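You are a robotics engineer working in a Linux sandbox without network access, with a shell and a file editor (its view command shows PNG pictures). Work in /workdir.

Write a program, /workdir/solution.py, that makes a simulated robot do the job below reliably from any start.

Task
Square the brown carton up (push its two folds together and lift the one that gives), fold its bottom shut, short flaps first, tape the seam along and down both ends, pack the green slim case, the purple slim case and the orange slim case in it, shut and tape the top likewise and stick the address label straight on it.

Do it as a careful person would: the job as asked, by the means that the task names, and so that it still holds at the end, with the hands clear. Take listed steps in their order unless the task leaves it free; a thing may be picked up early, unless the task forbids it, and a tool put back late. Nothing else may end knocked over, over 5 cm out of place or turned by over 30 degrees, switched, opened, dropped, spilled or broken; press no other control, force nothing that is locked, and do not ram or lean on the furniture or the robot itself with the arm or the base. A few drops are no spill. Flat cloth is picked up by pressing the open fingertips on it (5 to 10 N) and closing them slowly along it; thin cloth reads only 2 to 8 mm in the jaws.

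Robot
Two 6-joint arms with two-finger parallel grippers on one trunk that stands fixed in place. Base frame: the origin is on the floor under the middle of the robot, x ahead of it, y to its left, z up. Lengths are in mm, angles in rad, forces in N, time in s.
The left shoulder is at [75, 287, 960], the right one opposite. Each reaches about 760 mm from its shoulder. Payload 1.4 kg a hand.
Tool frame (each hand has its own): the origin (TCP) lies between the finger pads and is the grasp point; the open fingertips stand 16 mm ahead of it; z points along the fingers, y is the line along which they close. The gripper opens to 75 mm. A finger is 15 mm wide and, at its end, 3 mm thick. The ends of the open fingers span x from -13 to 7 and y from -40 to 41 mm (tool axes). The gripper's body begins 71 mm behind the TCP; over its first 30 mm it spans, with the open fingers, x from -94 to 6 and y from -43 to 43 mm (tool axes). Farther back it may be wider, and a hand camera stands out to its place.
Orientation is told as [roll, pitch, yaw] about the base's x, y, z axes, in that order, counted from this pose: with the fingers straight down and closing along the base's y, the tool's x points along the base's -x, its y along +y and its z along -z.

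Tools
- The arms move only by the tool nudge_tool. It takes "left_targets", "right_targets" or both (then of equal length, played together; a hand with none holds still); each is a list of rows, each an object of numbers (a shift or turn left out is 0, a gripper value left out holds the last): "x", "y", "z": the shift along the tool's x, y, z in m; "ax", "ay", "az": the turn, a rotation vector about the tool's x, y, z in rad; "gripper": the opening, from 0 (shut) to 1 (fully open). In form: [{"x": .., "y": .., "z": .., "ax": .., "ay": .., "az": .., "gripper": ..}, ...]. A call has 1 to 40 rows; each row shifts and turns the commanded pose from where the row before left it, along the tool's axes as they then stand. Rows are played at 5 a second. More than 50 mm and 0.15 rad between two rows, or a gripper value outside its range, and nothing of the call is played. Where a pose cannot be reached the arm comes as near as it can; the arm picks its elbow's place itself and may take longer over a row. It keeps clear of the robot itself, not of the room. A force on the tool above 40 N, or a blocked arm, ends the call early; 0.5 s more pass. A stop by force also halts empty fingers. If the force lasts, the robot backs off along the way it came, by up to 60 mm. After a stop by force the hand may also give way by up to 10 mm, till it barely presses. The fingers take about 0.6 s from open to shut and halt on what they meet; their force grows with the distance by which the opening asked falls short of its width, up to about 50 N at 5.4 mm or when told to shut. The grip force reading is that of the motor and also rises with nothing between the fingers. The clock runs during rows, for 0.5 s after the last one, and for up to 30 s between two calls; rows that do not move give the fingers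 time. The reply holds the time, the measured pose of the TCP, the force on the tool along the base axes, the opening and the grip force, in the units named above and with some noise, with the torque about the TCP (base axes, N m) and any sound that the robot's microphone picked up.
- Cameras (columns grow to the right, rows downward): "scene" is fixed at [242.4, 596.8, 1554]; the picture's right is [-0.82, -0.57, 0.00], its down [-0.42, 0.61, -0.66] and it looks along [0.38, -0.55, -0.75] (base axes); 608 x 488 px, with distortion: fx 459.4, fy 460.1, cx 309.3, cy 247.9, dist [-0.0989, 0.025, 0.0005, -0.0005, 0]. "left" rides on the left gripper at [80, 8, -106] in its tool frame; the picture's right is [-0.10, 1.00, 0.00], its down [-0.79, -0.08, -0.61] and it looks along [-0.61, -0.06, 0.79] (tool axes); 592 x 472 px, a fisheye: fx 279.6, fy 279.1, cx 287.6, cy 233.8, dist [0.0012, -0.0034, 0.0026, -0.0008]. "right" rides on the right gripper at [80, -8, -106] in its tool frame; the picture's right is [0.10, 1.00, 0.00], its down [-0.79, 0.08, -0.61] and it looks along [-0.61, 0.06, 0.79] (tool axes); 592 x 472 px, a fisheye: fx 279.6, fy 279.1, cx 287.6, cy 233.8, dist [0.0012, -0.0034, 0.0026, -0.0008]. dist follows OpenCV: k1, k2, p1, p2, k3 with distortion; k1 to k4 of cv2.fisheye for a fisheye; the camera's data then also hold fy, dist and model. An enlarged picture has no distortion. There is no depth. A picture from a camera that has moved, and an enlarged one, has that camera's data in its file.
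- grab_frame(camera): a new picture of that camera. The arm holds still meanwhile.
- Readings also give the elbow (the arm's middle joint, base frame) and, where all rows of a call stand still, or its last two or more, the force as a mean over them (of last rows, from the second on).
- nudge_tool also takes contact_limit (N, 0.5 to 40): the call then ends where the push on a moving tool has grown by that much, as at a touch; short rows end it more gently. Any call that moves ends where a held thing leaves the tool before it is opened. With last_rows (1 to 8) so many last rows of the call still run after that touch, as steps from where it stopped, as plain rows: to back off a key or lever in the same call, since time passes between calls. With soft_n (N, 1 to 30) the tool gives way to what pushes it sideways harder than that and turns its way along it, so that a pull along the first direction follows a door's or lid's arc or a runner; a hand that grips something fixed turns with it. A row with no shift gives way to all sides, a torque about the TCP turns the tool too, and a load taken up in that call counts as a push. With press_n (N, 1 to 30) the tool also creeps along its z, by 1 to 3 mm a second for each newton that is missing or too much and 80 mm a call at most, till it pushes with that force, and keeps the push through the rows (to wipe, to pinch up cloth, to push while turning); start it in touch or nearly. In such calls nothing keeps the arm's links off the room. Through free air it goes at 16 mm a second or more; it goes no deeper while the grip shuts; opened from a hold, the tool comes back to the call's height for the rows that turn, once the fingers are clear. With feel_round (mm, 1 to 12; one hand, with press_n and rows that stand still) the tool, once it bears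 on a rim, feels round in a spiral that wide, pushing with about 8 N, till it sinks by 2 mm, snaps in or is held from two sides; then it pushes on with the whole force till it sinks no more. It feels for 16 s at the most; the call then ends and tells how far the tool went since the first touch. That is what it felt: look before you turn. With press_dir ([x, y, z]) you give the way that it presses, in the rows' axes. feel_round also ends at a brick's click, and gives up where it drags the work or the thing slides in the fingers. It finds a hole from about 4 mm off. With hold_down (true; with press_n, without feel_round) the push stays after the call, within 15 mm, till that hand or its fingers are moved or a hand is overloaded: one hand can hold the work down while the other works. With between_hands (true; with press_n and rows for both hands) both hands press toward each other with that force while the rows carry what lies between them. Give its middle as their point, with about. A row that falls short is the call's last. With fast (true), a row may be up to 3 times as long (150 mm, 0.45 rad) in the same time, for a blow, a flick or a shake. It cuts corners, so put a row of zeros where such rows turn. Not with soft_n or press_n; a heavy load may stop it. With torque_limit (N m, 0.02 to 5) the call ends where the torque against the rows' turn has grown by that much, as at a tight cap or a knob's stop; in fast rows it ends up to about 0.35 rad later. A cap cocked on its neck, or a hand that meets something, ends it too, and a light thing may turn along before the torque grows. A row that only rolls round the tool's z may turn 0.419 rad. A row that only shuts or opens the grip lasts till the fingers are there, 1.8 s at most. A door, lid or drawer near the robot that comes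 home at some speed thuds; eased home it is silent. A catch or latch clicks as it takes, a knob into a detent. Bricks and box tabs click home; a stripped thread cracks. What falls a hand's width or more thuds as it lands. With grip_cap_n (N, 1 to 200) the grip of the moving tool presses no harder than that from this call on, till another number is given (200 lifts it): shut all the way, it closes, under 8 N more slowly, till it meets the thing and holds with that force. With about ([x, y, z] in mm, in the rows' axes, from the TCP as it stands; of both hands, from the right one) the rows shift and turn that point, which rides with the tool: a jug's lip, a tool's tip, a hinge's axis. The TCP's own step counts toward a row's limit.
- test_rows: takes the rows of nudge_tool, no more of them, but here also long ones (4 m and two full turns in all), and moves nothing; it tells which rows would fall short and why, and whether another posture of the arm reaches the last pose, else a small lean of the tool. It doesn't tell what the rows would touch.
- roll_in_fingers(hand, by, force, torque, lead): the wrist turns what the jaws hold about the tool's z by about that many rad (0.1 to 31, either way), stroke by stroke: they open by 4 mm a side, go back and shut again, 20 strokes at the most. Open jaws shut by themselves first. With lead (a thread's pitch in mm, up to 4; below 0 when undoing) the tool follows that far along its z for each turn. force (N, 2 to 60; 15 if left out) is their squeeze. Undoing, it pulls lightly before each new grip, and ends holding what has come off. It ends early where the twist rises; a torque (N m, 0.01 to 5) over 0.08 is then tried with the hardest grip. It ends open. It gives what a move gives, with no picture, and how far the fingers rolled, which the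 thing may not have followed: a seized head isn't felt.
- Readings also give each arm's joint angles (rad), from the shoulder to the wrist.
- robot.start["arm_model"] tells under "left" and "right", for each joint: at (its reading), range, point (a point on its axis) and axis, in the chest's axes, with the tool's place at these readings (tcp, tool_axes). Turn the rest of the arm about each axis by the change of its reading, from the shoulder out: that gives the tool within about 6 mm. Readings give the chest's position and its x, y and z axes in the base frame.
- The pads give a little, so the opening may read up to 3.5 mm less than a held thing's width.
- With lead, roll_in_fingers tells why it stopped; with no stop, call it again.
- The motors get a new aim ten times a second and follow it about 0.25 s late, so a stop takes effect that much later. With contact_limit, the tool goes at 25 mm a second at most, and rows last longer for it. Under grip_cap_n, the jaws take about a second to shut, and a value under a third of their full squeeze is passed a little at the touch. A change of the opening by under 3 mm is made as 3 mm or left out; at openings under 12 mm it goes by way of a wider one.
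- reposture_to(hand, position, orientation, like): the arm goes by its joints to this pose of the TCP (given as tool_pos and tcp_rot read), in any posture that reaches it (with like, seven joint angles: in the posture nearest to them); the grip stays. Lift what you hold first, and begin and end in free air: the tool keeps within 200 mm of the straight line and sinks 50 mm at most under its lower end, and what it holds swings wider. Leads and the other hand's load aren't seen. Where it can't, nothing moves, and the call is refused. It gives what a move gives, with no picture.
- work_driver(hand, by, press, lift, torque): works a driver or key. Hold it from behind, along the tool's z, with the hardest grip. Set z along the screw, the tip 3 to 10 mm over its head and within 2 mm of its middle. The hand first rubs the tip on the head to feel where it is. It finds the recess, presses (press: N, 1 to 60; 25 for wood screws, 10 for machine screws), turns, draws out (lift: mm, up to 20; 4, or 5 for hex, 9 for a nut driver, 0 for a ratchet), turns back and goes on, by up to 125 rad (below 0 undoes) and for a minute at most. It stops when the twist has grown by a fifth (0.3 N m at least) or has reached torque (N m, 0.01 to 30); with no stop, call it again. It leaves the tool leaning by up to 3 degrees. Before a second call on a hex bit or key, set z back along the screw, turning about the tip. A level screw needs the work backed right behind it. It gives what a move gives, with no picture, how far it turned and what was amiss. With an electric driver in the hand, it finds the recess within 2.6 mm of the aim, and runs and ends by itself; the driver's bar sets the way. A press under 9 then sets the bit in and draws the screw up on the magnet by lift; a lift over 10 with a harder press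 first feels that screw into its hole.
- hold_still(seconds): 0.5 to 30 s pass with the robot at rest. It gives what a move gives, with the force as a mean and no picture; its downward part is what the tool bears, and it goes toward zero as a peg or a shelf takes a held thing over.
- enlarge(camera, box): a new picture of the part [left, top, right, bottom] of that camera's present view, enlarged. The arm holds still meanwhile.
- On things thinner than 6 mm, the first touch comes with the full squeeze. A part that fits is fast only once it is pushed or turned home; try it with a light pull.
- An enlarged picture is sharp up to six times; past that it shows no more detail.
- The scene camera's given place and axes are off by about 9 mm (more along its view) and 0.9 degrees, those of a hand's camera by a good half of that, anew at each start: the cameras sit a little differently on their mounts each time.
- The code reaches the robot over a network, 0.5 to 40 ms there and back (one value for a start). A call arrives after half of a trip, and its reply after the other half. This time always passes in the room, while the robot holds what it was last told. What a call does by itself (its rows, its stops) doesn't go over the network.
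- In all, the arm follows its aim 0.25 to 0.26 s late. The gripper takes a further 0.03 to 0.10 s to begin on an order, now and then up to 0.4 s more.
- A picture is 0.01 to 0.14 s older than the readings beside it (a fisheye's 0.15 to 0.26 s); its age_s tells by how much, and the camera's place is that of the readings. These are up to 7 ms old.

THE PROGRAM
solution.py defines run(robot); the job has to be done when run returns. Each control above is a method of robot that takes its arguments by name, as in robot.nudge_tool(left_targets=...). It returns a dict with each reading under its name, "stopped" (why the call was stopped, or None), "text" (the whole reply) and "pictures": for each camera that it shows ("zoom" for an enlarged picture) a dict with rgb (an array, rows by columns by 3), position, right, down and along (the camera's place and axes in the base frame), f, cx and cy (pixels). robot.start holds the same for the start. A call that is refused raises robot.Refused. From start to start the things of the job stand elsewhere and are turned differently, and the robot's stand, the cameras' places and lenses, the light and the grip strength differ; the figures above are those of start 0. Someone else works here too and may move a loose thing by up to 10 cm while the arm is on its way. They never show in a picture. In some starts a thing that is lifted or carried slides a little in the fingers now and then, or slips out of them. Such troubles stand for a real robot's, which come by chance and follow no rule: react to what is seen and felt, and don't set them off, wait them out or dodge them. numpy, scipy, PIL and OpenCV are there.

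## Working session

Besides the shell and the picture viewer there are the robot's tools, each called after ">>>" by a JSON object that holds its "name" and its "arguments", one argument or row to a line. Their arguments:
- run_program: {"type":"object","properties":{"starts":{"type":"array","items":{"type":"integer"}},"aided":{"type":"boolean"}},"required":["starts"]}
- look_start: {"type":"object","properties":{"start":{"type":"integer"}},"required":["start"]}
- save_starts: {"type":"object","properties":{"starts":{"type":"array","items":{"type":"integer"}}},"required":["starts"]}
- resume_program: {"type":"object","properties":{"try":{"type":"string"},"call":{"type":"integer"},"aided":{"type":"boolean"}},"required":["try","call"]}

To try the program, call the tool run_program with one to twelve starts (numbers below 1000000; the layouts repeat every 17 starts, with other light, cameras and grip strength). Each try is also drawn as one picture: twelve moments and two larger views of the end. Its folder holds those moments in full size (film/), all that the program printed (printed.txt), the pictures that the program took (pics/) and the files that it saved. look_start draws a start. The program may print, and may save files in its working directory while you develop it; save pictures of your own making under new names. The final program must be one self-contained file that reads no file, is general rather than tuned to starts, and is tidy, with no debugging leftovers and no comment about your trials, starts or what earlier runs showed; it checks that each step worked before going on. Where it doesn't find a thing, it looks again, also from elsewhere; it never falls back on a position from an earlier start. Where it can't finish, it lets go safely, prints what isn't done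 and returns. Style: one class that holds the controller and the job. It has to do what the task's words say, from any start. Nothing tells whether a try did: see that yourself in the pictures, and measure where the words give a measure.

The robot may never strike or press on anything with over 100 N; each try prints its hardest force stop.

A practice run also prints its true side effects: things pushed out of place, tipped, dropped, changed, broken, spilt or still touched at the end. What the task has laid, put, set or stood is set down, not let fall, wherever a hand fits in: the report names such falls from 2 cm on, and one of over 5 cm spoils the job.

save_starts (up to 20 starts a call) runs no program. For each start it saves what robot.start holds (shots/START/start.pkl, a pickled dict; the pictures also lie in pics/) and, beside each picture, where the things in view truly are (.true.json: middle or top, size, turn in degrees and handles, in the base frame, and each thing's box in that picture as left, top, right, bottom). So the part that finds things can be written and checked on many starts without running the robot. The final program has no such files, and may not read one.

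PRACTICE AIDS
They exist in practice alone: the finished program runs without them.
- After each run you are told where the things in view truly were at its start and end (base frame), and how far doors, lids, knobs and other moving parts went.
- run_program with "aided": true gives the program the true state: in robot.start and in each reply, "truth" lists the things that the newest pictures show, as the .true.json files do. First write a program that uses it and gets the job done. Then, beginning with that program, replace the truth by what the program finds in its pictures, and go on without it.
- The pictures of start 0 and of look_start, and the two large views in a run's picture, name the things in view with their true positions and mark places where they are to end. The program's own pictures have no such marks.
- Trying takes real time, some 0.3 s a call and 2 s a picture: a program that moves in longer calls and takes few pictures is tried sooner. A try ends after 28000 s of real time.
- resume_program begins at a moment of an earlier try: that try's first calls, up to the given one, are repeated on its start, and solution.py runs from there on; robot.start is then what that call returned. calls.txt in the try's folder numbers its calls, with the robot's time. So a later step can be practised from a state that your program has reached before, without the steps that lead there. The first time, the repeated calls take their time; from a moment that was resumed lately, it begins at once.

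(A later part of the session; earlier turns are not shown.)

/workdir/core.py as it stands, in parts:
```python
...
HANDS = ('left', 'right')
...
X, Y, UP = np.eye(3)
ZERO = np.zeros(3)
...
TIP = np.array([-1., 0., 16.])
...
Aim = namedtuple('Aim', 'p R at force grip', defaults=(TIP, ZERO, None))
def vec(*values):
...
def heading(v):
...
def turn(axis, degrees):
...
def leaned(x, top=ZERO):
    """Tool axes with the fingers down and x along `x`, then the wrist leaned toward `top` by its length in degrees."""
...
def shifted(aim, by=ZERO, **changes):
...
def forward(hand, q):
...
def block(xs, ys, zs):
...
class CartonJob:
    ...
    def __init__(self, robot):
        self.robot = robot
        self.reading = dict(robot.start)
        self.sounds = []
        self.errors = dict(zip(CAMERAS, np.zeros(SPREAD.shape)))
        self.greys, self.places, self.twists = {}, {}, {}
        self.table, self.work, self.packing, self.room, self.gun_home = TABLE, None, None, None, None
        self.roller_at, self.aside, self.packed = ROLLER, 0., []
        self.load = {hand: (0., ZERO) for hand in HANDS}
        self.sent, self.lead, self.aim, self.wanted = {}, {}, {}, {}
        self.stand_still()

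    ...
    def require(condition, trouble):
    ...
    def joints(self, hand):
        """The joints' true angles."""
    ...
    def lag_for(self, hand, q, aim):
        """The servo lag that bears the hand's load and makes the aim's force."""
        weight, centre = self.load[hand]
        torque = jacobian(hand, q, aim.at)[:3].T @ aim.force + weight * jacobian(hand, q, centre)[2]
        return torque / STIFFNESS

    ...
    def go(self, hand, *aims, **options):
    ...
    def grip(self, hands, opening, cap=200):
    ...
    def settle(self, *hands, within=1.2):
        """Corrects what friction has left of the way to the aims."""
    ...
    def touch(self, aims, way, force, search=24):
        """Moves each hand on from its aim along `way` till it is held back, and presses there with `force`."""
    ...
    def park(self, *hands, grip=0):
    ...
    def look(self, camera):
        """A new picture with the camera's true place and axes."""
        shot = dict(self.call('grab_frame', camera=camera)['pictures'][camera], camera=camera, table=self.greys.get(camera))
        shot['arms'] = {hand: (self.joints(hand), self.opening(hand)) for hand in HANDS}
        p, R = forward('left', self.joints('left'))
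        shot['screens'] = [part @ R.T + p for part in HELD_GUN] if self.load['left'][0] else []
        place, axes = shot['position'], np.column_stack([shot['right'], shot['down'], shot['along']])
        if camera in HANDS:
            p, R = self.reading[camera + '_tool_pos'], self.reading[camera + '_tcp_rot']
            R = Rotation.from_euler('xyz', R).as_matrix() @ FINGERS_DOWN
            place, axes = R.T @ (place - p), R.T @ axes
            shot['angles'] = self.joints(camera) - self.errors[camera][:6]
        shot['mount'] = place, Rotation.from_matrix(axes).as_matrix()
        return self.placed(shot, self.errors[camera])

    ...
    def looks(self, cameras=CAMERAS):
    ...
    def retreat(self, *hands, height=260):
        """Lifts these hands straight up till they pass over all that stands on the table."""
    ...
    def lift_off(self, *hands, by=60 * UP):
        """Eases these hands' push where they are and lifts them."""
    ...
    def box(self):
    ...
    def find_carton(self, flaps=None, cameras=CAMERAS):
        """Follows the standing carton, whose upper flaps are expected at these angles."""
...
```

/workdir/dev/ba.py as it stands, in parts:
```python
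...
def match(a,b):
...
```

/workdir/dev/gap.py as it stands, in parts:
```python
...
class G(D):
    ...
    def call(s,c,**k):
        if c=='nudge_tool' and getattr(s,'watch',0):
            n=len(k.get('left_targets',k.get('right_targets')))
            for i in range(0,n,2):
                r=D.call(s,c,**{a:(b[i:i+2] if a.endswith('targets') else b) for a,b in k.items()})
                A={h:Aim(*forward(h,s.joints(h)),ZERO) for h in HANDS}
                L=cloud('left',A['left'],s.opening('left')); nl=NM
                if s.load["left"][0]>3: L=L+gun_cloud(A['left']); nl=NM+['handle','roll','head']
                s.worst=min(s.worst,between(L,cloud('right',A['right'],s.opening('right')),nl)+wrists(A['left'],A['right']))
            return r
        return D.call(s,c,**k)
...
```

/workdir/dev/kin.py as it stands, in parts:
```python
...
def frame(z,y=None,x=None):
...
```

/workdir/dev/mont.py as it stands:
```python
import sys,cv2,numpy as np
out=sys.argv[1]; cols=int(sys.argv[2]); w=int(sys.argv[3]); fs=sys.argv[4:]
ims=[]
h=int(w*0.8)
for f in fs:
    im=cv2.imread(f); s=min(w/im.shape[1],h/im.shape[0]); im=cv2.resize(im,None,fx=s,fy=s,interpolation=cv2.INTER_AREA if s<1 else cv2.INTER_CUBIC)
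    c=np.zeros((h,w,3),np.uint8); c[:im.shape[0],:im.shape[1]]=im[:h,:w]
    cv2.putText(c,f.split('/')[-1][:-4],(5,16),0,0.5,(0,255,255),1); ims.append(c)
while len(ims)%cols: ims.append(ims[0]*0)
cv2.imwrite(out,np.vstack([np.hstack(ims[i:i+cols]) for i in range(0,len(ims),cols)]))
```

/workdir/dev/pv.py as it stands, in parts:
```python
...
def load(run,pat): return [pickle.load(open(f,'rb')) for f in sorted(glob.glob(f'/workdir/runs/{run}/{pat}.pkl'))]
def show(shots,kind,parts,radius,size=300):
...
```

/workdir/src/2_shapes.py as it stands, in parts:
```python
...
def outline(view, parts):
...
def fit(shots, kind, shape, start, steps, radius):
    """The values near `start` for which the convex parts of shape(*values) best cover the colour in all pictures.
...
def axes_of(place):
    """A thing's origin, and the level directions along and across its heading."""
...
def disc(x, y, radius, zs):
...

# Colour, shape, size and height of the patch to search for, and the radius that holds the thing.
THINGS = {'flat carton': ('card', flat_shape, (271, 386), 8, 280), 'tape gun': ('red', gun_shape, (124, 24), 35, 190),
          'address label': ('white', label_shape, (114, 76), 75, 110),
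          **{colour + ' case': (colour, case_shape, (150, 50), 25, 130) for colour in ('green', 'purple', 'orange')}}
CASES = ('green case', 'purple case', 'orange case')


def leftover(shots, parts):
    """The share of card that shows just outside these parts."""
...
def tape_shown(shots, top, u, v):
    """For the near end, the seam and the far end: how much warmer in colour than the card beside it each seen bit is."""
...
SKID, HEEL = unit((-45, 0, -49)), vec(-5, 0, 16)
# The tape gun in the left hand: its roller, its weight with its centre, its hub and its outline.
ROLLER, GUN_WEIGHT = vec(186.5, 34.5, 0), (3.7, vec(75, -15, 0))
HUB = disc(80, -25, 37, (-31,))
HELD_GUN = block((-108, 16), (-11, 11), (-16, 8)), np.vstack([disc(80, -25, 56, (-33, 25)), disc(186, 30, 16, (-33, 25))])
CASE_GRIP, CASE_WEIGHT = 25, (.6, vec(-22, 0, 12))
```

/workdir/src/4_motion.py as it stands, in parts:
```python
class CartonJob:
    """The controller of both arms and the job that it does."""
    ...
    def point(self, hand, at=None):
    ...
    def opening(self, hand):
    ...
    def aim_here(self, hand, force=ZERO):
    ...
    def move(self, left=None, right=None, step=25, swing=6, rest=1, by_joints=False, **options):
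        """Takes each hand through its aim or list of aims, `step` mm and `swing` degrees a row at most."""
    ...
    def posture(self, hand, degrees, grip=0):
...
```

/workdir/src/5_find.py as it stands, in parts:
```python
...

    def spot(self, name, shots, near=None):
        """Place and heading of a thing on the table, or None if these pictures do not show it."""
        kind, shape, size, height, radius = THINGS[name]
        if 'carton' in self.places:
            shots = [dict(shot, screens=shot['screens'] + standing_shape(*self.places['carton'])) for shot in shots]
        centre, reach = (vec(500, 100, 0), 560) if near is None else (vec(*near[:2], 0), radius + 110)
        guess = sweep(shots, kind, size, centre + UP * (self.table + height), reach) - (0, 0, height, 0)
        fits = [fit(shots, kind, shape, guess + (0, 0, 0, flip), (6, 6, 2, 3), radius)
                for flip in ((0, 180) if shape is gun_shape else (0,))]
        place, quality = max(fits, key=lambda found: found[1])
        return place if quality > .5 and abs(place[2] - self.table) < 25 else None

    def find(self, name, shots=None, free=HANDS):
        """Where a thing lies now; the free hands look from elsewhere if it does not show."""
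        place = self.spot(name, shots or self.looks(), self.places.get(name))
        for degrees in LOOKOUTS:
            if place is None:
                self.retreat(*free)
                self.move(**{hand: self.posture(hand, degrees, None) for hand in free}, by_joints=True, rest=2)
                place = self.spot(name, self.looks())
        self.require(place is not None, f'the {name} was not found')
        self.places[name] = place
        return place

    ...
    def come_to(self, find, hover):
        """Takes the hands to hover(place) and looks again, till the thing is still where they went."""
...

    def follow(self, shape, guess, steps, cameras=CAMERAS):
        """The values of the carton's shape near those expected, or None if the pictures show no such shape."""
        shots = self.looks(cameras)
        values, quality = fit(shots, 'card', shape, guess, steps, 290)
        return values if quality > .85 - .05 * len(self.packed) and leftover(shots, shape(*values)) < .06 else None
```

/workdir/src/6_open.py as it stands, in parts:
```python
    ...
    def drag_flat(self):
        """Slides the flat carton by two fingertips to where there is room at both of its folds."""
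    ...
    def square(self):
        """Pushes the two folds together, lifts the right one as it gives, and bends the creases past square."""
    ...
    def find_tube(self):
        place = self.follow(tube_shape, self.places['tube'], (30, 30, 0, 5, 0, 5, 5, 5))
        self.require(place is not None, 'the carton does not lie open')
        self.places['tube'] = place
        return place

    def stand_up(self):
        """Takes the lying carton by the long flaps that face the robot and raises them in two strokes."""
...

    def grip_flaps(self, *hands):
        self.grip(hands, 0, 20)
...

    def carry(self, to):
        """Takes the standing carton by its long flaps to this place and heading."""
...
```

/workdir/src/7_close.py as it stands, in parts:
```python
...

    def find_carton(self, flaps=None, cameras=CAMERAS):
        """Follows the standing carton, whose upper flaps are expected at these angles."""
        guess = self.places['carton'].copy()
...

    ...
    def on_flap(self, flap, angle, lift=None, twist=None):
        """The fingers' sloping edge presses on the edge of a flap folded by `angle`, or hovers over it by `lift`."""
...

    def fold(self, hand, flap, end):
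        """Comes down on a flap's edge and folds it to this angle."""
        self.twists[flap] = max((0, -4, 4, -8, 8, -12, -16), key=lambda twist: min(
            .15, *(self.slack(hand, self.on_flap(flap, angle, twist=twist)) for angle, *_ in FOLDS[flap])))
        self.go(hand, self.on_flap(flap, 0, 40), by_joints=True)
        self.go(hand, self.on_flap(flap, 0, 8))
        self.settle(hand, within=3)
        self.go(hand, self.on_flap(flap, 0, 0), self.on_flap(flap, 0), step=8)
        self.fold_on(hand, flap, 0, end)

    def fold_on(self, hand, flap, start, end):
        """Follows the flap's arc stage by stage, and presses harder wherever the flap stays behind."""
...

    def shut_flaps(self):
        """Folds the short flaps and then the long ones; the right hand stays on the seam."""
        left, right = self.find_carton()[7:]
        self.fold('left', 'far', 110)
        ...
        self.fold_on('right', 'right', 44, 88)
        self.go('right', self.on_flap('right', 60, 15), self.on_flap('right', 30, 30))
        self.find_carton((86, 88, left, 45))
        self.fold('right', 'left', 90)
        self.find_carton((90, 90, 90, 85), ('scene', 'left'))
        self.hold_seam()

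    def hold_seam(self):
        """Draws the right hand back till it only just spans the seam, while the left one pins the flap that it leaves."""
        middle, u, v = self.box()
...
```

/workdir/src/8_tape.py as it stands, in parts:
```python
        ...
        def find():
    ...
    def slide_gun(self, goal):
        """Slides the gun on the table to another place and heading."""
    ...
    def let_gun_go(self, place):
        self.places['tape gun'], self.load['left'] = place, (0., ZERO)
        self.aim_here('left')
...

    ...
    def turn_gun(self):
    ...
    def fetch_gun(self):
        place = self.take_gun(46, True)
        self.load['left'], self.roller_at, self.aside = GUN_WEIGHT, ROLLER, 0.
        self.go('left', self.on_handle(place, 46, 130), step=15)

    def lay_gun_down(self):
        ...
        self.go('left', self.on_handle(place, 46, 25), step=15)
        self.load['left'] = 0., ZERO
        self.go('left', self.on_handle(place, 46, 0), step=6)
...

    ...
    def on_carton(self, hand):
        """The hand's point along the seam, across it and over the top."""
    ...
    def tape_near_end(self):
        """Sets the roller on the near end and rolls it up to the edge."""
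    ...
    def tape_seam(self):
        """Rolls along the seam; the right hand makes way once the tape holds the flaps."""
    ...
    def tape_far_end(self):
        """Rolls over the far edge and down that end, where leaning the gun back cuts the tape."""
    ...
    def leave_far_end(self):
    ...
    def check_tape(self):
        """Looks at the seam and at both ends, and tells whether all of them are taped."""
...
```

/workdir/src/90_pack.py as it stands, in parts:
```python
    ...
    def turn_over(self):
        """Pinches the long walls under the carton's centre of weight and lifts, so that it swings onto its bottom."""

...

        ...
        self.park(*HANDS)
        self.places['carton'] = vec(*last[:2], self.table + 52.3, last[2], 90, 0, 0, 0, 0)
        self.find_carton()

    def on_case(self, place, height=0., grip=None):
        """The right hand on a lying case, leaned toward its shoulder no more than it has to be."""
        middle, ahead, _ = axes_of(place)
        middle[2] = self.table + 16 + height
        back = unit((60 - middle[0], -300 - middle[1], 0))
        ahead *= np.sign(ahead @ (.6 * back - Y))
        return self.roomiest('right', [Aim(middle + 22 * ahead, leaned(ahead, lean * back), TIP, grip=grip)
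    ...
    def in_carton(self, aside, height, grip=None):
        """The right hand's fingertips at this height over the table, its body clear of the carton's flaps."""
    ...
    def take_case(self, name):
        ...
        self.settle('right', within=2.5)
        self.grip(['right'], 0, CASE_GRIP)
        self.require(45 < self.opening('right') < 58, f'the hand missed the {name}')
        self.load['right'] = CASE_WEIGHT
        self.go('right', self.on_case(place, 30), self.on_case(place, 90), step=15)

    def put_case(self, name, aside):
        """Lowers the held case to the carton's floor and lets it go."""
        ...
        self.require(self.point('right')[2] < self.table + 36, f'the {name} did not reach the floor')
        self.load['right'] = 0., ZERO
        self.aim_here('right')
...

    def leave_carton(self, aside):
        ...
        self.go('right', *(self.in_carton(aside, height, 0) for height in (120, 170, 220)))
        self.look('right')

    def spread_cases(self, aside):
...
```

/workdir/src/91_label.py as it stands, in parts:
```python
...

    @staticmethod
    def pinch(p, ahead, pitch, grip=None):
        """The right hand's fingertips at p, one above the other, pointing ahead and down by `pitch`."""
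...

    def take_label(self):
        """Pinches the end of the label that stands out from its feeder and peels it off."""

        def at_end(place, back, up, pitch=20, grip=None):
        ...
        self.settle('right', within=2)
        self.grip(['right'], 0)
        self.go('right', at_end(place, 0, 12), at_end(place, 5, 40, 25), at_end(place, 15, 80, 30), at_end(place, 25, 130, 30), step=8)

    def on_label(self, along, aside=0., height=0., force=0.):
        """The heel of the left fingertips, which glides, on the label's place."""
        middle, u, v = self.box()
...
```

```bash
cd /workdir; dev/L; dev/T 097 756 | grep -v "^==" | cut -c1-100 | head -50; cd runs/097_start4; f=($(ls p*_scene.png | tail -11)); r=($(ls p*_right.png | tail -11)); python3 /workdir/dev/mont.py /workdir/dev/a.png 5 380 ${r[3]} ${r[4]} ${r[6]} ${r[7]} ${r[8]} ${f[3]} ${f[4]} ${f[5]} ${f[9]} ${f[10]}
```

```text
--- 097_start4
resumed ('095_start4', 754) 1.16
taken 774 ([568.0, -184.0, 916.0], -90.0, 43, [879.0, 952.0], '[1,5,57]') tip [536,-183,941] 0.4 TRUE [395,67,792,27] B l
CK 774 a TRUE [395,67,792,27] B l90 r90 f90 b90 sq90 T l90 r90 f90 b90 t1158
laid 782 ([373.0, 102.0, 856.0], -62.0, 3, [845.0, 866.0], '[1,-22,55]') tip [333,82,857] 0.4 TRUE [396,67,792,28] B l
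lifted unpressed 785 ([365.0, 94.0, 902.0], -62.0, 43, [865.0, 940.0], '[1,8,59]') tip [335,80,930] 0.4 TRUE [374,53,792,27] B l
laid 790 ([374.0, 102.0, 854.0], -63.0, 0, [845.0, 864.0], '[-1,-21,56]') tip [334,81,856] 0.4 TRUE [373,54,792,27] B l
CK 790 b TRUE [373,54,792,27] B l90 r90 f90 b90 sq90 T l90 r90 f90 b90 t1174
pressed 798 ([375.0, 102.0, 854.0], -63.0, 0, [845.0, 864.0], '[-1,-21,56]') tip [335,82,856] 0.4 TRUE [374,55,792,27] B l
lifted pressed 802 ([390.0, 110.0, 883.0], -63.0, 19, [867.0, 898.0], '[0,6,60]') tip [351,91,893] 0.4 TRUE [379,56,792,27] B l
CK 803 c TRUE [376,54,792,27] B l90 r90 f90 b90 sq90 T l90 r90 f90 b90 t1192
wiped 811 ([373.0, 105.0, 854.0], -62.0, 0, [845.0, 864.0], '[0,-21,56]') tip [333,85,856] 0.4 TRUE [376,54,792,28] B l
opened 814 ([371.0, 104.0, 851.0], -62.0, 0, [845.0, 858.0], '[-1,-18,56]') tip [332,83,856] 14.1 TRUE [375,53,792,28] B l
back 817 ([370.0, 103.0, 845.0], -62.0, 0, [845.0, 846.0], '[-7,-34,92]') tip [299,60,855] 14.1 TRUE [375,53,792,28] B l
away 821 ([370.0, 103.0, 845.0], -62.0, 0, [845.0, 846.0], '[-23,296,291]') tip [266,-258,1024] 0.0 TRUE [375,53,792,28] B l
done 826 ([323.0, 71.0, 845.0], -57.0, 0, [845.0, 846.0], '[22,268,267]') tip [266,-257,1025] 0.0 TRUE [332,21,792,33] B l
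CK 826 d TRUE [332,21,792,33] B l90 r90 f90 b90 sq90 T l90 r90 f90 b90 t1222
#757 park l p[229,365,1000] e[-1,0,3] r[0,-1,0] F[2,0,-3] g0 m0.43
#757 park r p[265,-258,1025] e[0,-1,3] r[0,0,0] F[1,1,-2] g0 m0.34
spot address label [600,-178,736,0] d[-5,2,0] q0.91
#761 come_to r p[518,-179,873] e[0,0,0] r[0,0,0] F[0,0,0] g30 m0.81
spot address label [602,-180,736,1] d[-3,0,1] q0.97
#765 take_label r p[521,-184,814] e[-4,-3,-7] r[-1,1,0] F[1,0,0] g30 m0.54
#768 take_label r p[561,-177,815] e[0,3,2] r[0,0,0] F[1,0,0] g30 m0.41
#771 take_label r p[560,-179,818] e[0,1,6] r[0,-1,0] F[2,0,-1] g0 m0.41
#772 take_label r p[536,-183,941] e[0,-2,-2] r[0,0,0] F[-1,0,1] g0 m0.72
follow standing [391,63,790,28,90,90,90,90,90] q0.92 l0.001 TRUE [395,67,792,27] B l90 r90 f90 b90 s
#777 b r p[333,82,932] e[-1,0,-1] r[0,1,0] F[1,0,0] g0 m0.84
#778 b r p[332,82,858] e[-2,1,1] r[1,0,0] F[2,1,-1] g0 m0.82
#783 b r p[335,80,930] e[1,-1,-2] r[-1,0,0] F[-1,0,1] g0 m0.84
#786 b r p[334,80,859] e[0,-1,2] r[-1,-1,1] F[1,1,-1] g0 m0.82
#791 c l p[393,158,911] e[1,1,-1] r[0,0,0] F[0,0,0] g0 m0.16
#792 c l p[410,123,852] e[-1,0,-2] r[0,0,0] F[0,0,1] g0 m0.05
#793 touch l p[412,122,846] e[1,0,-1] r[0,0,0] F[0,0,0] g0 m0.05
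#794 touch l p[412,122,844] e[1,0,3] r[0,0,0] F[0,-1,-1] g0 m0.05
#795 touch l p[413,121,844] e[2,-1,8] r[0,-1,0] F[1,-2,-3] g0 m0.05
#796 touch l p[413,122,844] e[2,0,0] r[0,0,0] F[0,0,-6] g0 m0.05
#799 lift_off l p[385,174,905] e[0,-2,1] r[0,0,0] F[0,0,0] g0 m0.22
#800 c r p[351,91,893] e[-1,0,-4] r[0,0,0] F[0,0,1] g0 m0.18
#803 c r p[333,86,858] e[-1,4,1] r[1,0,0] F[0,-1,0] g0 m0.82
#804 d l p[410,124,855] e[0,2,0] r[0,0,0] F[0,-1,-1] g0 m0.05
#805 touch l p[412,124,846] e[1,2,0] r[0,0,0] F[0,-1,0] g0 m0.05
#806 touch l p[412,123,844] e[1,1,2] r[0,0,0] F[0,-1,-1] g0 m0.05
#807 touch l p[413,122,844] e[2,0,7] r[0,-1,0] F[1,-2,-3] g0 m0.05
#808 touch l p[414,122,845] e[3,0,1] r[0,-1,0] F[0,0,-6] g0 m0.05
#809 d l p[404,119,844] e[24,13,2] r[2,-4,2] F[-2,-3,-6] g0 m-0.03
#812 d r p[332,83,856] e[-2,2,-5] r[0,1,0] F[-1,-1,1] g14 m0.82
#815 d r p[299,60,855] e[0,-3,-4] r[0,1,0] F[-1,0,1] g14 m0.71
#818 d r p[365,-40,965] e[2,-2,3] r[1,0,0] F[1,1,-1] g14 m0.56
#819 park r p[266,-258,1024] e[0,-1,2] r[0,0,0] F[0,1,-2] g0 m0.34
#822 d l p[350,84,845] e[23,6,3] r[-1,-3,-5] F[-2,-2,-7] g0 m-0.19
#823 lift_off l p[354,88,903] e[5,4,-2] r[0,0,-4] F[-1,-1,0] g0 m-0.14
#824 park l p[231,366,1001] e[0,1,4] r[1,-1,0] F[1,0,-3] g0 m0.43
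```

View /workdir/dev/a.png

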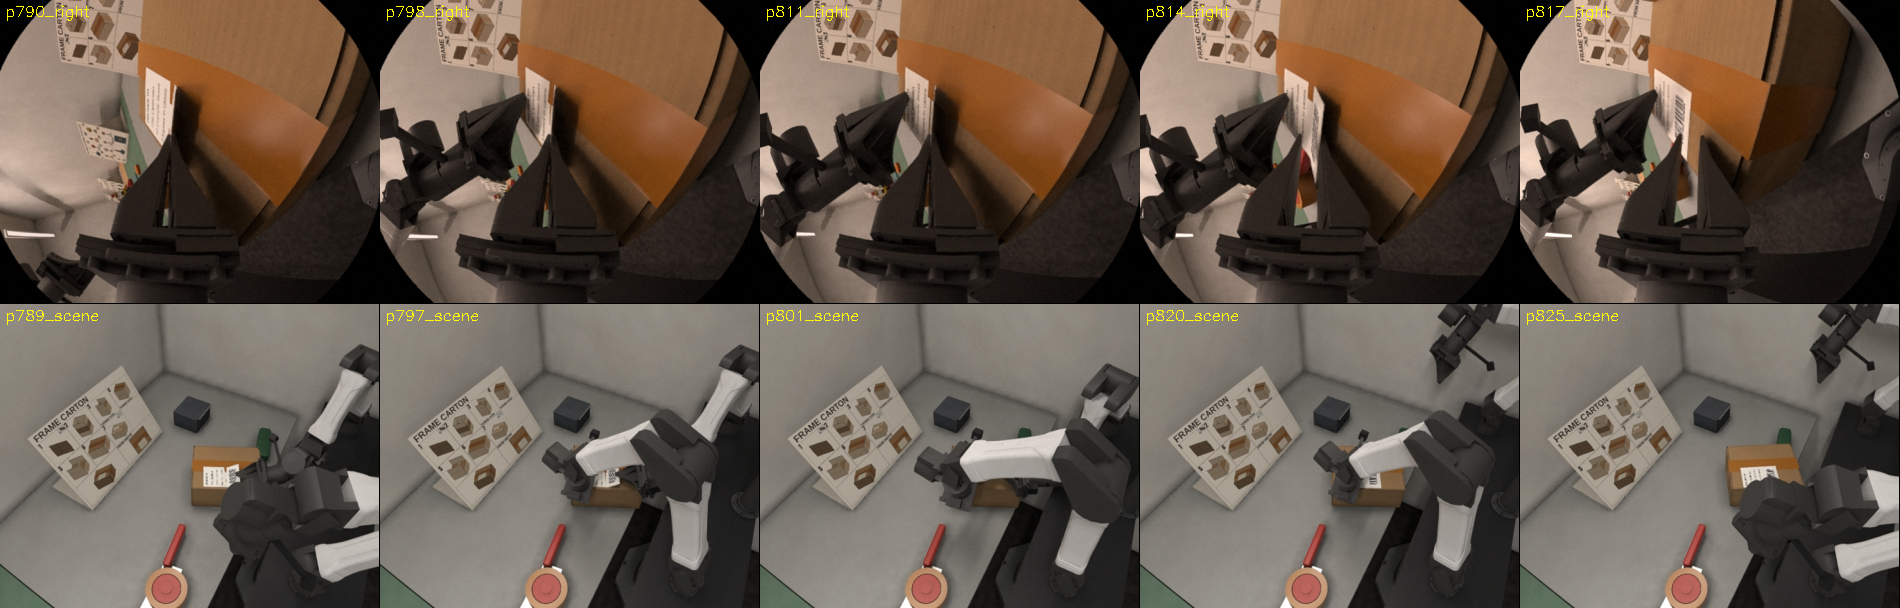

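```bash
cd /workdir; python3 - <<'E'
p='src/91_label.py'; s=open(p).read()
s=s[:s.index("\n    def on_label")]
s=s.replace("""        self.grip(['right'], 0)
        self.go('right', at_end(place, 0, 12)""","""        self.grip(['right'], 0)
        self.held['right'] = 'address label'
        self.go('right', at_end(place, 0, 12)""")
s+='''
    def lay_label(self):
        """Sees how the label sits in the fingers, and lays it along the seam on the left flap, far end first."""
        aside = along = twist = 0.

        def over_place(back, height, grip=None):
            middle, u, v = self.box()
            aim = self.pinch(middle - (42 + back) * u + 43 * v + (52.5 + height) * UP, u, 30, grip)
            return aim._replace(R=aim.R @ turn(Y, -twist), at=TIP + (aside, 0, along))

        self.find_carton((90, 90, 90, 90), ('scene', 'left'))
        self.go('right', shifted(over_place(0, 115), -130 * self.box()[2]), over_place(0, 95))
        self.find_carton(cameras=('scene', 'left'))
        p, R = forward('right', self.joints('right'))
        (aside, along, twist), quality = fit(self.looks(('scene', 'left')), 'white', lambda *sits: [held_label(*sits) @ R.T + p],
                                             ZERO, (4, 4, 3), 110)
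        if quality < .5:
            self.held['right'] = None
        self.require(quality >= .5, 'the label is not in the fingers')
        self.go('right', over_place(-12, 80))
        self.settle('right', within=1.5)
        self.go('right', over_place(-14, 58), over_place(-4, 35), over_place(0, 14), step=8)
        self.go('left', self.on_label(35, 30, 70), by_joints=True)
        self.touch({'left': self.on_label(35, 0, 10)}, -UP, 6)
        self.go('right', over_place(0, 19, 14), rest=4)
        self.held['right'] = None
        self.go('right', over_place(15, 16), over_place(40, 16), step=6)
        self.go('right', over_place(50, 60), shifted(over_place(30, 120), -120 * self.box()[2]))
        self.park('right')

    def on_label(self, along, aside, height):
        middle, u, v = self.box()
        return Aim(middle + along * u + (43 + aside) * v + (52.5 + height) * UP, leaned(v, 15 * v - 8 * u), grip=0)

    def press_label(self):
        """Presses the label down all over, from its middle line outward."""
        top = self.on_carton('left')[2]
        self.lift_off('left', by=15 * UP)
        for aside, way in (0, -1), (-26, 1), (26, -1):
            dabs = [self.on_label(way * along, aside, top) for along in (-45, -22, 0, 22, 45)]
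            self.go('left', *(shifted(dab, up * UP, force=-force * UP) for dab in dabs
                              for up, force in ((12, 0), (0, 0), (0, 7), (0, 7), (0, 0), (12, 0))), step=12)
        self.retreat('left')
        self.park('left')

    def label_is_on(self):
        """Looks whether the label lies on the carton's top, in line with its edges."""
        carton = self.find_carton((90, 90, 90, 90))
        middle, u, v = self.box()
        start = np.r_[middle + 43 * v - 22.5 * UP, carton[3]]
        place, quality = fit(self.looks(), 'white', label_shape, start, (10, 10, 0, 3), 130)
        return quality > .6 and abs(place[3] - carton[3]) < 8 and (abs((place[:3] - middle) @ np.c_[u, v]) < (56, 54)).all()

    def label(self):
        if not self.labelled:
            self.take_label()
            self.lay_label()
            self.labelled = True
            self.press_label()
        self.require(self.label_is_on(), 'the label does not lie straight on the carton')
'''
open(p,'w').write(s)

p='src/2_shapes.py'; s=open(p).read()
s=s.replace('''# Colour, shape, size''','''def held_label(aside, along, twist):
    """The label as it droops from the fingers, in the tool's frame."""
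    return block((-38, 38), (0,), (-15, 99)) @ (turn(Y, twist) @ turn(X, -9)).T + TIP + (aside, 0, along)


# Colour, shape, size''')
open(p,'w').write(s)

p='src/4_motion.py'; s=open(p).read()
s=s.replace("self.roller_at, self.aside, self.packed = ROLLER, 0., []\n        self.load = {hand: (0., ZERO) for hand in HANDS}",
"self.roller_at, self.aside, self.packed, self.labelled = ROLLER, 0., [], False\n        self.held = dict.fromkeys(HANDS)")
s=s.replace("weight, centre = self.load[hand]","weight, centre = WEIGHTS.get(self.held[hand], (0., ZERO))")
s=s.replace("if self.load['left'][0] else []","if self.held['left'] == 'tape gun' else []")
open(p,'w').write(s)
p='src/2_shapes.py'; s=open(p).read()
s=s.replace("""# The tape gun in the left hand: its roller, its weight with its centre, its hub and its outline.
ROLLER, GUN_WEIGHT = vec(186.5, 34.5, 0), (3.7, vec(75, -15, 0))
HUB = disc(80, -25, 37, (-31,))""","""# The tape gun in the left hand: its roller, its hub and its outline.
ROLLER, HUB = vec(186.5, 34.5, 0), disc(80, -25, 37, (-31,))""")
s=s.replace("CASE_GRIP, CASE_WEIGHT = 25, (.6, vec(-22, 0, 12))","""# The weight of each held thing, and its centre in the tool's frame.
WEIGHTS = {'tape gun': (3.7, vec(75, -15, 0)), **dict.fromkeys(CASES, (.6, vec(-22, 0, 12)))}""")
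open(p,'w').write(s)
p='src/8_tape.py'; s=open(p).read()
s=s.replace("self.places['tape gun'], self.load['left'] = place, (0., ZERO)","self.places['tape gun'], self.held['left'] = place, None")
s=s.replace("self.load['left'], self.roller_at, self.aside = GUN_WEIGHT, ROLLER, 0.","self.held['left'], self.roller_at, self.aside = 'tape gun', ROLLER, 0.")
s=s.replace("self.load['left'] = 0., ZERO","self.held['left'] = None")
open(p,'w').write(s)
p='src/90_pack.py'; s=open(p).read()
s=s.replace("CASE_GRIP","25").replace("self.load['right'] = CASE_WEIGHT","self.held['right'] = name").replace("self.load['right'] = 0., ZERO","self.held['right'] = None")
s=s.replace("        self.look('right')\n","")
open(p,'w').write(s)
E
grep -n "load\b" src/*.py dev/h.py dev/gap.py | grep -v pickle | cut -c1-150; sed -i 's/s.load\["left"\]\[0\]>3/s.held["left"]/' dev/gap.py; python3 dev/build.py; cat > dev/t3.py <<'E'
import sys,pickle,glob; sys.path.insert(0,'/workdir')
import core; sys.modules["core_used"]=core
from core import *
np.set_printoptions(precision=2,suppress=True,linewidth=200)
L=lambda r,n:pickle.load(open(glob.glob(f'/workdir/runs/{r}*/p{n}*.pkl')[0],'rb'))
sh=[L('096',780),L('096',778)]; p,R=forward('right',sh[0]['arms']['right'][0])
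for s in ([sh[0]],[sh[1]],sh): print(fit(s,'white',lambda *v:[held_label(*v)@R.T+p],ZERO,(4,4,3),110))
print(heading(R[:,2]))
for r in ('094',):
  for n in (448,480,491,525):
    s=L(r,n); t=s['truth']
    for c in ('green','purple','orange'):
        x=t.get(c+' slim case')
        if x and x['centre'][2]>762:
            f=fit([s],c,case_shape,vec(x['centre'][0]+10,x['centre'][1]-8,745,0),(8,8,0,4),130); print(n,c,x['centre'],x['yaw'],f)
E
dev/py dev/t3.py
```

```text
src/4_motion.py:61:        """The servo lag that bears the hand's load and makes the aim's force."""
src/4_motion.py:98:        """Motor angles that bring the joints to q against friction, load and the aim's force."""
src/4_motion.py:199:        """The force at the aim's point that the arm exerts beyond friction and load."""
dev/gap.py:35:                if s.load["left"][0]>3: L=L+gun_cloud(A['left']); nl=NM+['handle','roll','head']
(array([-3.5 , -6.  ,  0.09]), np.float32(0.96600413))
(array([23.75, -4.  ,  5.91]), np.float32(0.88533396))
(array([-4.  , -5.  ,  1.12]), np.float32(0.8081127))
29.176244675990365
448 green [404.0, 61.0, 766.0] 178.0 (array([407.  ,  59.75, 745.  ,  -2.38]), np.float32(0.8305517))
480 green [410.0, 62.0, 766.0] 177.0 (array([414.  ,  63.  , 745.  ,  -1.75]), np.float32(0.77496374))
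480 purple [407.0, -10.0, 766.0] 178.0 (array([407.5 , -11.  , 745.  ,  -2.12]), np.float32(0.9007694))
491 green [410.0, 80.0, 766.0] 176.0 (array([412.5 ,  80.25, 745.  ,  -3.62]), np.float32(0.75537455))
491 purple [404.0, -38.0, 766.0] 176.0 (array([402.5 , -41.  , 745.  ,  -5.25]), np.float32(0.87499905))
525 green [412.0, 83.0, 766.0] 174.0 (array([412.,  83., 745.,  -5.]), np.float32(0.72658426))
525 purple [403.0, -35.0, 766.0] 175.0 (array([400.5, -37.5, 745. ,  -6. ]), np.float32(0.89140606))
525 orange [411.0, 26.0, 766.0] 175.0 (array([409.  ,  24.5 , 745.  ,  -4.75]), np.float32(0.9474986))
```

```bash
cd /workdir; python3 - <<'E'
p='src/91_label.py'; s=open(p).read()
s=s.replace("""fit(self.looks(('scene', 'left')), 'white', lambda *sits: [held_label(*sits) @ R.T + p],
                                             ZERO, (4, 4, 3), 110)""","""fit([self.look('scene')], 'white', lambda *sits: [held_label(*sits) @ R.T + p],
                                             ZERO, (4, 4, 3), 110)""")
a=s.index("    def take_label"); b=s.index("    def lay_label")
s=s[:a]+'''    def at_feeder(self, back, up, pitch=20, grip=None):
        """The right hand at the end of the label that stands out from its feeder."""
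        middle, ahead, _ = axes_of(self.places['address label'])
        middle[2] = self.table + 75 + up
        return self.pinch(middle - (42 + back) * ahead, ahead, pitch, grip)

    def take_label(self):
        """Pinches the label's free end and peels it off."""
        self.come_to(lambda: self.find('address label'), lambda _: {'right': self.at_feeder(40, 60, 45, 30)})
        self.go('right', self.at_feeder(35, 8, 25))
        self.settle('right', within=2)
        self.go('right', self.at_feeder(0, 0), step=10)
        self.settle('right', within=2)
        self.grip(['right'], 0)
        self.held['right'] = 'address label'
        self.go('right', *(self.at_feeder(*stage) for stage in ((0, 12), (5, 40, 25), (15, 80, 30), (25, 130, 30))), step=8)

    def put_label_back(self):
        self.go('right', self.at_feeder(0, 130, 30), by_joints=True)
        self.go('right', self.at_feeder(0, 50, 25), self.at_feeder(0, 4), step=8)
        self.grip(['right'], 20)
        self.go('right', self.at_feeder(40, 4), self.at_feeder(40, 130, 45), step=10)

'''+s[b:]
s=s.replace("""        if not self.labelled:
            self.take_label()
            self.lay_label()
            self.labelled = True
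            self.press_label()
""","""        if not self.labelled:
            self.take_label()
            self.lay_label()
        self.press_label()
""").replace("""        self.held['right'] = None
        self.go('right', over_place(15, 16)""","""        self.held['right'], self.labelled = None, True
        self.go('right', over_place(15, 16)""")
s=s.replace("""        top = self.on_carton('left')[2]
        self.lift_off('left', by=15 * UP)
""","""        self.go('left', self.on_label(35, 0, 30))
        self.touch({'left': self.on_label(35, 0, 10)}, -UP, 6)
        top = self.on_carton('left')[2]
        self.lift_off('left', by=15 * UP)
""").replace("""        self.go('right', over_place(50, 60), shifted(over_place(30, 120), -120 * self.box()[2]))
        self.park('right')
""","""        self.go('right', over_place(50, 60), shifted(over_place(30, 120), -120 * self.box()[2]))
        self.lift_off('left')
        self.park('right')
""")
open(p,'w').write(s)

p='src/90_pack.py'; s=open(p).read()
a=s.index("    def put_case")
s=s[:a]+'''    def put_case_back(self, name):
        place = self.places[name]
        self.go('right', self.on_case(place, 120), by_joints=True)
        self.go('right', self.on_case(place, 25), self.on_case(place, -2), step=10)
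        self.grip(['right'], 68)
        self.go('right', self.on_case(place, 110))

    def put_case(self, name, aside):
        """Lowers the held case to the carton's floor and lets it go."""
        _, u, v = self.box()
        self.go('right', shifted(self.in_carton(0, 255), -200 * v - 40 * u), by_joints=True)
        earlier = self.places['carton']
        if (abs(self.find_carton(cameras=('scene', 'left')) - earlier)[:4] < (8, 8, 1, 3)).all():
            self.places['carton'] = earlier
        self.go('right', *(self.in_carton(aside, height) for height in (255, 220, 170, 120, 80)), step=15)
        self.settle('right', within=1.5)
        for nudge in (0, 5, -5, 10, -10):
            self.go('right', self.in_carton(aside + nudge, 55), self.in_carton(aside + nudge, 21), step=6)
            if self.point('right')[2] < self.table + 38:
                break
        self.require(self.point('right')[2] < self.table + 38, f'the {name} did not reach the floor')
        self.held['right'] = None
        self.aim_here('right')
        self.grip(['right'], 62 if len(self.packed) < 2 else 56)
        self.leave_carton()

    def leave_carton(self):
        """Takes the right hand up out of the carton, if it is in it."""
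        along, aside, _ = self.on_carton('right')
        heights = [height for height in (62, 120, 170, 220) if self.table + height > self.point('right')[2]]
        if abs(along) < 100 and abs(aside) < 75 and heights:
            self.go('right', *(self.in_carton(aside, height, None if self.held['right'] or height < 100 else 0)
                               for height in heights), step=14)

    def look_inside(self):
        """Notes which cases lie on the carton's floor, and how far to the left of its middle."""
        self.go('right', self.in_carton(0, 255, 0), by_joints=True)
        self.go('right', self.in_carton(0, 225), rest=2)
        shot, (middle, u, v) = self.look('right'), self.box()
        floor, self.packed = self.table + 7, {}
        for name in CASES:
            starts = [np.r_[(middle + 15 * u + aside * v)[:2], floor, self.places['carton'][3]] for aside in (-55, 0, 55)]
            place, quality = max((fit([shot], THINGS[name][0], case_shape, start, (8, 8, 5, 4), 130) for start in starts),
                                 key=lambda found: found[1])
            if quality > .5 and abs((place[:3] - middle) @ v) < 75:
                self.require(place[2] < floor + 22, f'the {name} does not lie on the floor of the carton')
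                self.packed[name] = (place[:3] - middle) @ v
        return sorted(self.packed.values())

    def spread_cases(self, aside):
        """Opens the fingers between the two packed cases, so that the third one fits there."""
        self.go('right', *(self.in_carton(aside, height, 0) for height in (170, 120, 55)))
        self.settle('right', within=2)
        self.go('right', self.in_carton(aside, 19), step=8)
        self.require(self.point('right')[2] < self.table + 34, 'the fingers found no gap between the cases')
        self.go('right', *(self.in_carton(0, 21, opening) for opening in (20, 35, 48, 56)), rest=4)
        self.grip(['right'], 45)
        self.leave_carton()

    def pack(self):
        """Lays a case along each long wall and the third one between them."""
        self.carry(self.packing)
        for _ in range(6):
            taken = self.look_inside()
            if len(taken) == 3:
                return self.park('right')
            if len(taken) == 2 and taken[1] - taken[0] < 111:
                self.spread_cases(np.mean(taken))
                continue
            name = next(name for name in CASES if name not in self.packed)
            self.park('right')
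            self.take_case(name)
            self.put_case(name, np.mean(taken) if len(taken) == 2 else -36 if taken and taken[0] > 0 else 38)
        raise RuntimeError('the cases did not all go in')
'''
s=s.replace("""        self.places['carton'] = vec(*last[:2], self.table + 52.3, last[2], 90, 0, 0, 0, 0)
        self.find_carton()
""","""        self.places['carton'] = vec(*last[:2], self.table + 52.3, last[2], 90, 0, 0, 0, 0)

    def tape_is_up(self):
        middle, u, v = self.box()
        seam = tape_shown([self.look('scene')], np.r_[middle[:2], self.table + 189], u, v)[1]
        return len(seam) > 3 and np.median(seam) > .4

    def set_upright(self):
        """Turns the carton onto its taped bottom, from whichever side it stands or lies on."""
        if not self.lies_open(90):
            self.places['carton'][[2, 4]] = self.table + 136.5, 0
            self.find_carton((90, 90, 90, 90))
            if self.tape_is_up():
                self.turn_over()
        if self.lies_open(90):
            self.stand_up()
        self.places['carton'][[2, 4]] = self.table + 52.3, 90
        self.find_carton((0, 0, 0, 0))
        self.require(not self.tape_is_up(), 'the carton did not turn over')
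""")
open(p,'w').write(s)

p='src/4_motion.py'; s=open(p).read()
s=s.replace("ROLLER, 0., [], False","ROLLER, 0., {}, False")
open(p,'w').write(s)

p='src/5_find.py'; s=open(p).read()
s=s.replace("""                self.retreat(*free)
                self.move(**{hand: self.posture(hand, degrees, None) for hand in free}, by_joints=True, rest=2)
                place = self.spot(name, self.looks())
""","""                place = self.spot(name, self.looks_from(degrees, free))
""").replace("""    def spot(self""","""    def looks_from(self, degrees, free=HANDS):
        self.retreat(*free)
        self.move(**{hand: self.posture(hand, degrees, None) for hand in free}, by_joints=True, rest=2)
        return self.looks()

    def spot(self""")
a=s.index("    def follow")
s=s[:a]+'''    def match(self, shape, guesses, steps, shots):
        """The values of the carton's shape near one of the guesses, or None if the pictures show no such shape."""
        fits = [fit(shots, 'card', shape, guess, steps, 290) for guess in guesses]
        fits = [(values, quality, leftover(shots, shape(*values))) for values, quality in fits]
        values, quality, left = max(fits, key=lambda found: found[1] - 2 * found[2])
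        return values if quality > .85 - .05 * len(self.packed) and left < .06 else None

    def follow(self, shape, guesses, steps, cameras=CAMERAS):
        """Matches the carton's shape; if both hands are free, they look from elsewhere where it does not show."""
        values = self.match(shape, guesses, steps, self.looks(cameras))
        for degrees in LOOKOUTS[:2]:
            if values is None and cameras == CAMERAS:
                values = self.match(shape, guesses, steps, self.looks_from(degrees))
        self.require(values is not None, 'the carton is not as it should be')
        return values
'''
open(p,'w').write(s)

p='src/6_open.py'; s=open(p).read()
s=s.replace("""        place = self.follow(tube_shape, self.places['tube'], (30, 30, 0, 5, 0, 5, 5, 5))
        self.require(place is not None, 'the carton does not lie open')
        self.places['tube'] = place
        return place
""","""        self.places['tube'] = self.follow(tube_shape, [self.places['tube']], TUBE_STEPS)
        return self.places['tube']

    def lies_open(self, lower):
        \"\"\"Whether the carton lies on a short wall, with its far flaps at this angle.\"\"\"
        x, y, _, angle = self.places.get('carton', self.places['tube'])[:4]
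        guesses = [vec(x + ahead, y, self.table, angle, lower, 0, 0, 0) for ahead in (0, 80)]
        place = self.match(tube_shape, guesses, TUBE_STEPS, self.looks())
        if place is not None:
            self.places['tube'] = place
        return place is not None
""")
s=s.replace("""    def grip_flaps""","""    def set_up(self):
        if 'tube' not in self.places:
            self.drag_flat()
            self.square()
        if 'carton' not in self.places or self.lies_open(0):
            self.stand_up()
        self.find_carton()

    def grip_flaps""")
open(p,'w').write(s)

p='src/2_shapes.py'; s=open(p).read()
s=s.replace("CASES = ('green case', 'purple case', 'orange case')\n","CASES = ('green case', 'purple case', 'orange case')\nTUBE_STEPS, STANDING_STEPS = (30, 30, 0, 5, 0, 5, 5, 5), (20, 20, 0, 4, 0, 0, 0, 4, 4)\n")
open(p,'w').write(s)

p='src/7_close.py'; s=open(p).read()
a=s.index("    def find_carton"); b=s.index("    @staticmethod\n    def skid")
s=s[:a]+'''    def find_carton(self, *flaps, cameras=CAMERAS):
        """Follows the standing carton, whose upper flaps are as before, or else at one of these sets of angles."""
        guesses = [np.r_[self.places['carton'][:5], angles] for angles in flaps or [self.places['carton'][5:]]]
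        self.places['carton'] = self.follow(standing_shape, guesses, STANDING_STEPS, cameras)
        return self.places['carton']

'''+s[b:]
open(p,'w').write(s)
import re,glob
for p in glob.glob('src/*.py'):
    s=open(p).read()
    s=re.sub(r"(find_carton\(\([^)]*\)), \(('[a-z', ]*)\)\)",r"\1, cameras=(\2))",s)
    s=s.replace("find_carton((90, 90, 90, 90)","find_carton(SHUT").replace("find_carton((0, 0, 0, 0)","find_carton(OPEN")
    open(p,'w').write(s)
p='src/2_shapes.py'; s=open(p).read()
s=s.replace("TUBE_STEPS, ST","OPEN, SHUT = (0, 0, 0, 0), (90, 90, 90, 90)\nTUBE_STEPS, ST",1)
open(p,'w').write(s)

p='src/8_tape.py'; s=open(p).read()
s+='''
    def seal(self):
        """Folds the upper flaps shut and tapes them, from whatever state they are in."""
        self.turn_gun()
        left, right = self.find_carton(OPEN, (60, 60, 0, 0), (88, 88, 47, 47), SHUT)[7:]
        if min(left, right) > 75 and self.check_tape():
            return
        if max(left, right) < 25:
            self.carry(self.work)
            self.fold_short_flaps()
        self.fold_long_flaps()
        self.hold_seam()
        self.fetch_gun()
        self.tape_near_end()
        self.tape_seam()
        self.tape_far_end()
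        self.leave_far_end()
        self.lay_gun_down()
        self.require(self.check_tape(), 'the tape has a gap')
'''
open(p,'w').write(s)

p='src/7_close.py'; s=open(p).read()
s=s.replace('''    def shut_flaps(self):
        """Folds the short flaps and then the long ones; the right hand stays on the seam."""
''','''    def fold_short_flaps(self):
        """Folds both short flaps, and the right long one over them far enough to keep them down."""
''')
s=s.replace("""        self.go('right', self.on_flap('right', 60, 15), self.on_flap('right', 30, 30))
        self.find_carton((86, 88, left, 45))
        self.fold('right', 'left', 90)
        self.find_carton((90, 90, 90, 85), cameras=('scene', 'left'))
        self.hold_seam()
""","""        self.go('right', self.on_flap('right', 60, 15), self.on_flap('right', 30, 30))
        self.find_carton((86, 88, left, 45))

    def fold_long_flaps(self):
        \"\"\"Folds the left long flap, and so the right one too; the right hand stays on the seam.\"\"\"
        self.fold('right', 'left', 90)
        self.find_carton((90, 90, 90, 85), cameras=('scene', 'left'))
""")
s=s.replace('''    def fold(self, hand, flap, end):
        """Comes down on a flap's edge and folds it to this angle."""
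''','''    def fold(self, hand, flap, end, start=0):
        """Comes down on a flap's edge and folds it to this angle."""
''').replace("""        self.go(hand, self.on_flap(flap, 0, 40), by_joints=True)
        self.go(hand, self.on_flap(flap, 0, 8))
        self.settle(hand, within=3)
        self.go(hand, self.on_flap(flap, 0, 0), self.on_flap(flap, 0), step=8)
        self.fold_on(hand, flap, 0, end)""","""        self.go(hand, self.on_flap(flap, start, 40), by_joints=True)
        self.go(hand, self.on_flap(flap, start, 8))
        self.settle(hand, within=3)
        self.go(hand, self.on_flap(flap, start, 0), self.on_flap(flap, start), step=8)
        self.fold_on(hand, flap, start, end)""")
s=s.replace("""        self.fold('right', 'left', 90)
""","""        bent = self.places['carton'][7]
        self.fold('right', 'left', 90, int(min(bent, 88)) if bent > 15 else 0)
""")
open(p,'w').write(s)
E
cat > src/92_job.py <<'E'

    # ---- The job ----

    def let_go(self):
        """Sets down or releases what the hands hold, and takes them clear."""
        for hand in HANDS:
            if self.opening(hand) < 12 and self.held[hand] != 'address label':
                self.held[hand] = None
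        self.move(**{hand: Aim(self.point(hand), self.aim[hand].R, self.aim[hand].at,
                               grip=None if self.held[hand] else self.opening(hand) + 12) for hand in HANDS}, rest=4)
        if 'carton' in self.places and tuple(self.places['carton'][4:7]) == (90, 0, 0):
            self.leave_carton()
        if self.held['left']:
            self.go('left', shifted(self.aim['left'], 60 * UP + 15 * Y), shifted(self.aim['left'], 130 * UP + 100 * Y), step=15)
        self.retreat('right')
        if self.held['left']:
            self.park('right')
            self.lay_gun_down()
        self.retreat('left')
        self.park('left')
        if self.held['right'] in CASES:
            self.put_case_back(self.held['right'])
        elif self.held['right']:
            self.put_label_back()
        self.held['right'] = None
        self.park('right')

    def attempt(self, step, tries=4):
        """Does a step, and after each trouble lets go and begins it anew. Tells whether it got done."""
        for _ in range(tries):
            try:
                step()
                return True
            except RuntimeError as trouble:
                print(f'Trouble: {trouble}.')
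            for _ in range(3):
                try:
                    self.let_go()
                    break
                except RuntimeError as trouble:
                    print(f'Trouble in letting go: {trouble}.')
        return False

    def steps(self):
        return {'calibrating the cameras': self.calibrate, 'finding the things': self.take_stock,
                'squaring the carton up': self.set_up, 'shutting and taping the bottom': self.seal,
                'turning the carton over': self.set_upright, 'packing the cases': self.pack,
                'shutting and taping the top': self.seal, 'sticking the label on': self.label}

    def run(self):
        undone = self.steps()
        for name, step in self.steps().items():
            if not self.attempt(step):
                break
            del undone[name]
        if self.gun_home is not None and not self.attempt(lambda: self.slide_gun(self.gun_home)):
            undone['putting the tape gun back'] = None
        print('Not done: ' + ', '.join(undone) + '.' if undone else 'The carton is packed, taped and labelled.')


def run(robot):
    CartonJob(robot).run()
E
grep -n "find_carton(" src/*.py | grep -v "find_carton()" | cut -c1-170 | sed 's/  */ /g'
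```

```text
src/7_close.py:7: def find_carton(self, flaps=None, cameras=CAMERAS):
src/7_close.py:70: self.find_carton((62, 0, left, right))
src/7_close.py:72: self.find_carton((105, 125, left, right), ('scene', 'right'))
src/7_close.py:77: self.find_carton((85, 85, left, 38), ('scene', 'left'))
src/7_close.py:80: self.find_carton((86, 88, left, 45))
src/7_close.py:82: self.find_carton((90, 90, 90, 85), ('scene', 'left'))
src/7_close.py:97: self.find_carton((90, 90, 90, 85), ('scene', 'left'))
src/8_tape.py:153: self.places['carton'] = (self.places['carton'] + self.find_carton((90, 90, 90, 90), ('right',))) / 2
src/8_tape.py:184: self.find_carton((90, 90, 90, 90))
src/90_pack.py:13: first = self.come_to(lambda: self.find_carton((90, 90, 90, 90))[[0, 1, 3]], lambda found: pinched(found, -16, 200, 55))
src/90_pack.py:62: self.find_carton(cameras=('scene', 'left'))
src/91_label.py:35: self.find_carton((90, 90, 90, 90), ('scene', 'left'))
src/91_label.py:37: self.find_carton(cameras=('scene', 'left'))
src/91_label.py:72: carton = self.find_carton((90, 90, 90, 90))  File "<stdin>", line 135
    ""","""        self.places['carton'] = vec(*last[:2], self.table + 52.3, last[2], 90, 0, 0, 0, 0)
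        ^^^^^^^^^^^^^^^^^^^^^^^^^^^^^^^^^^^^^^^^^^^^^^^^^^^^^^^^^^^^^^^^^^^^^^^^^^^^^^^^^^^^^^^^^^^^^
SyntaxError: invalid syntax. Perhaps you forgot a comma?
```

```bash
cd /tmp/bash_jobs.$UID; ls -t | head -3; ls $(ls -t | sed -n 2p); grep -l "def set_upright" -r . 2>/dev/null | head
```

```text
d5eca74025e3
3001716e3ef3
pid
rc
stderr
stdout
waiter
```

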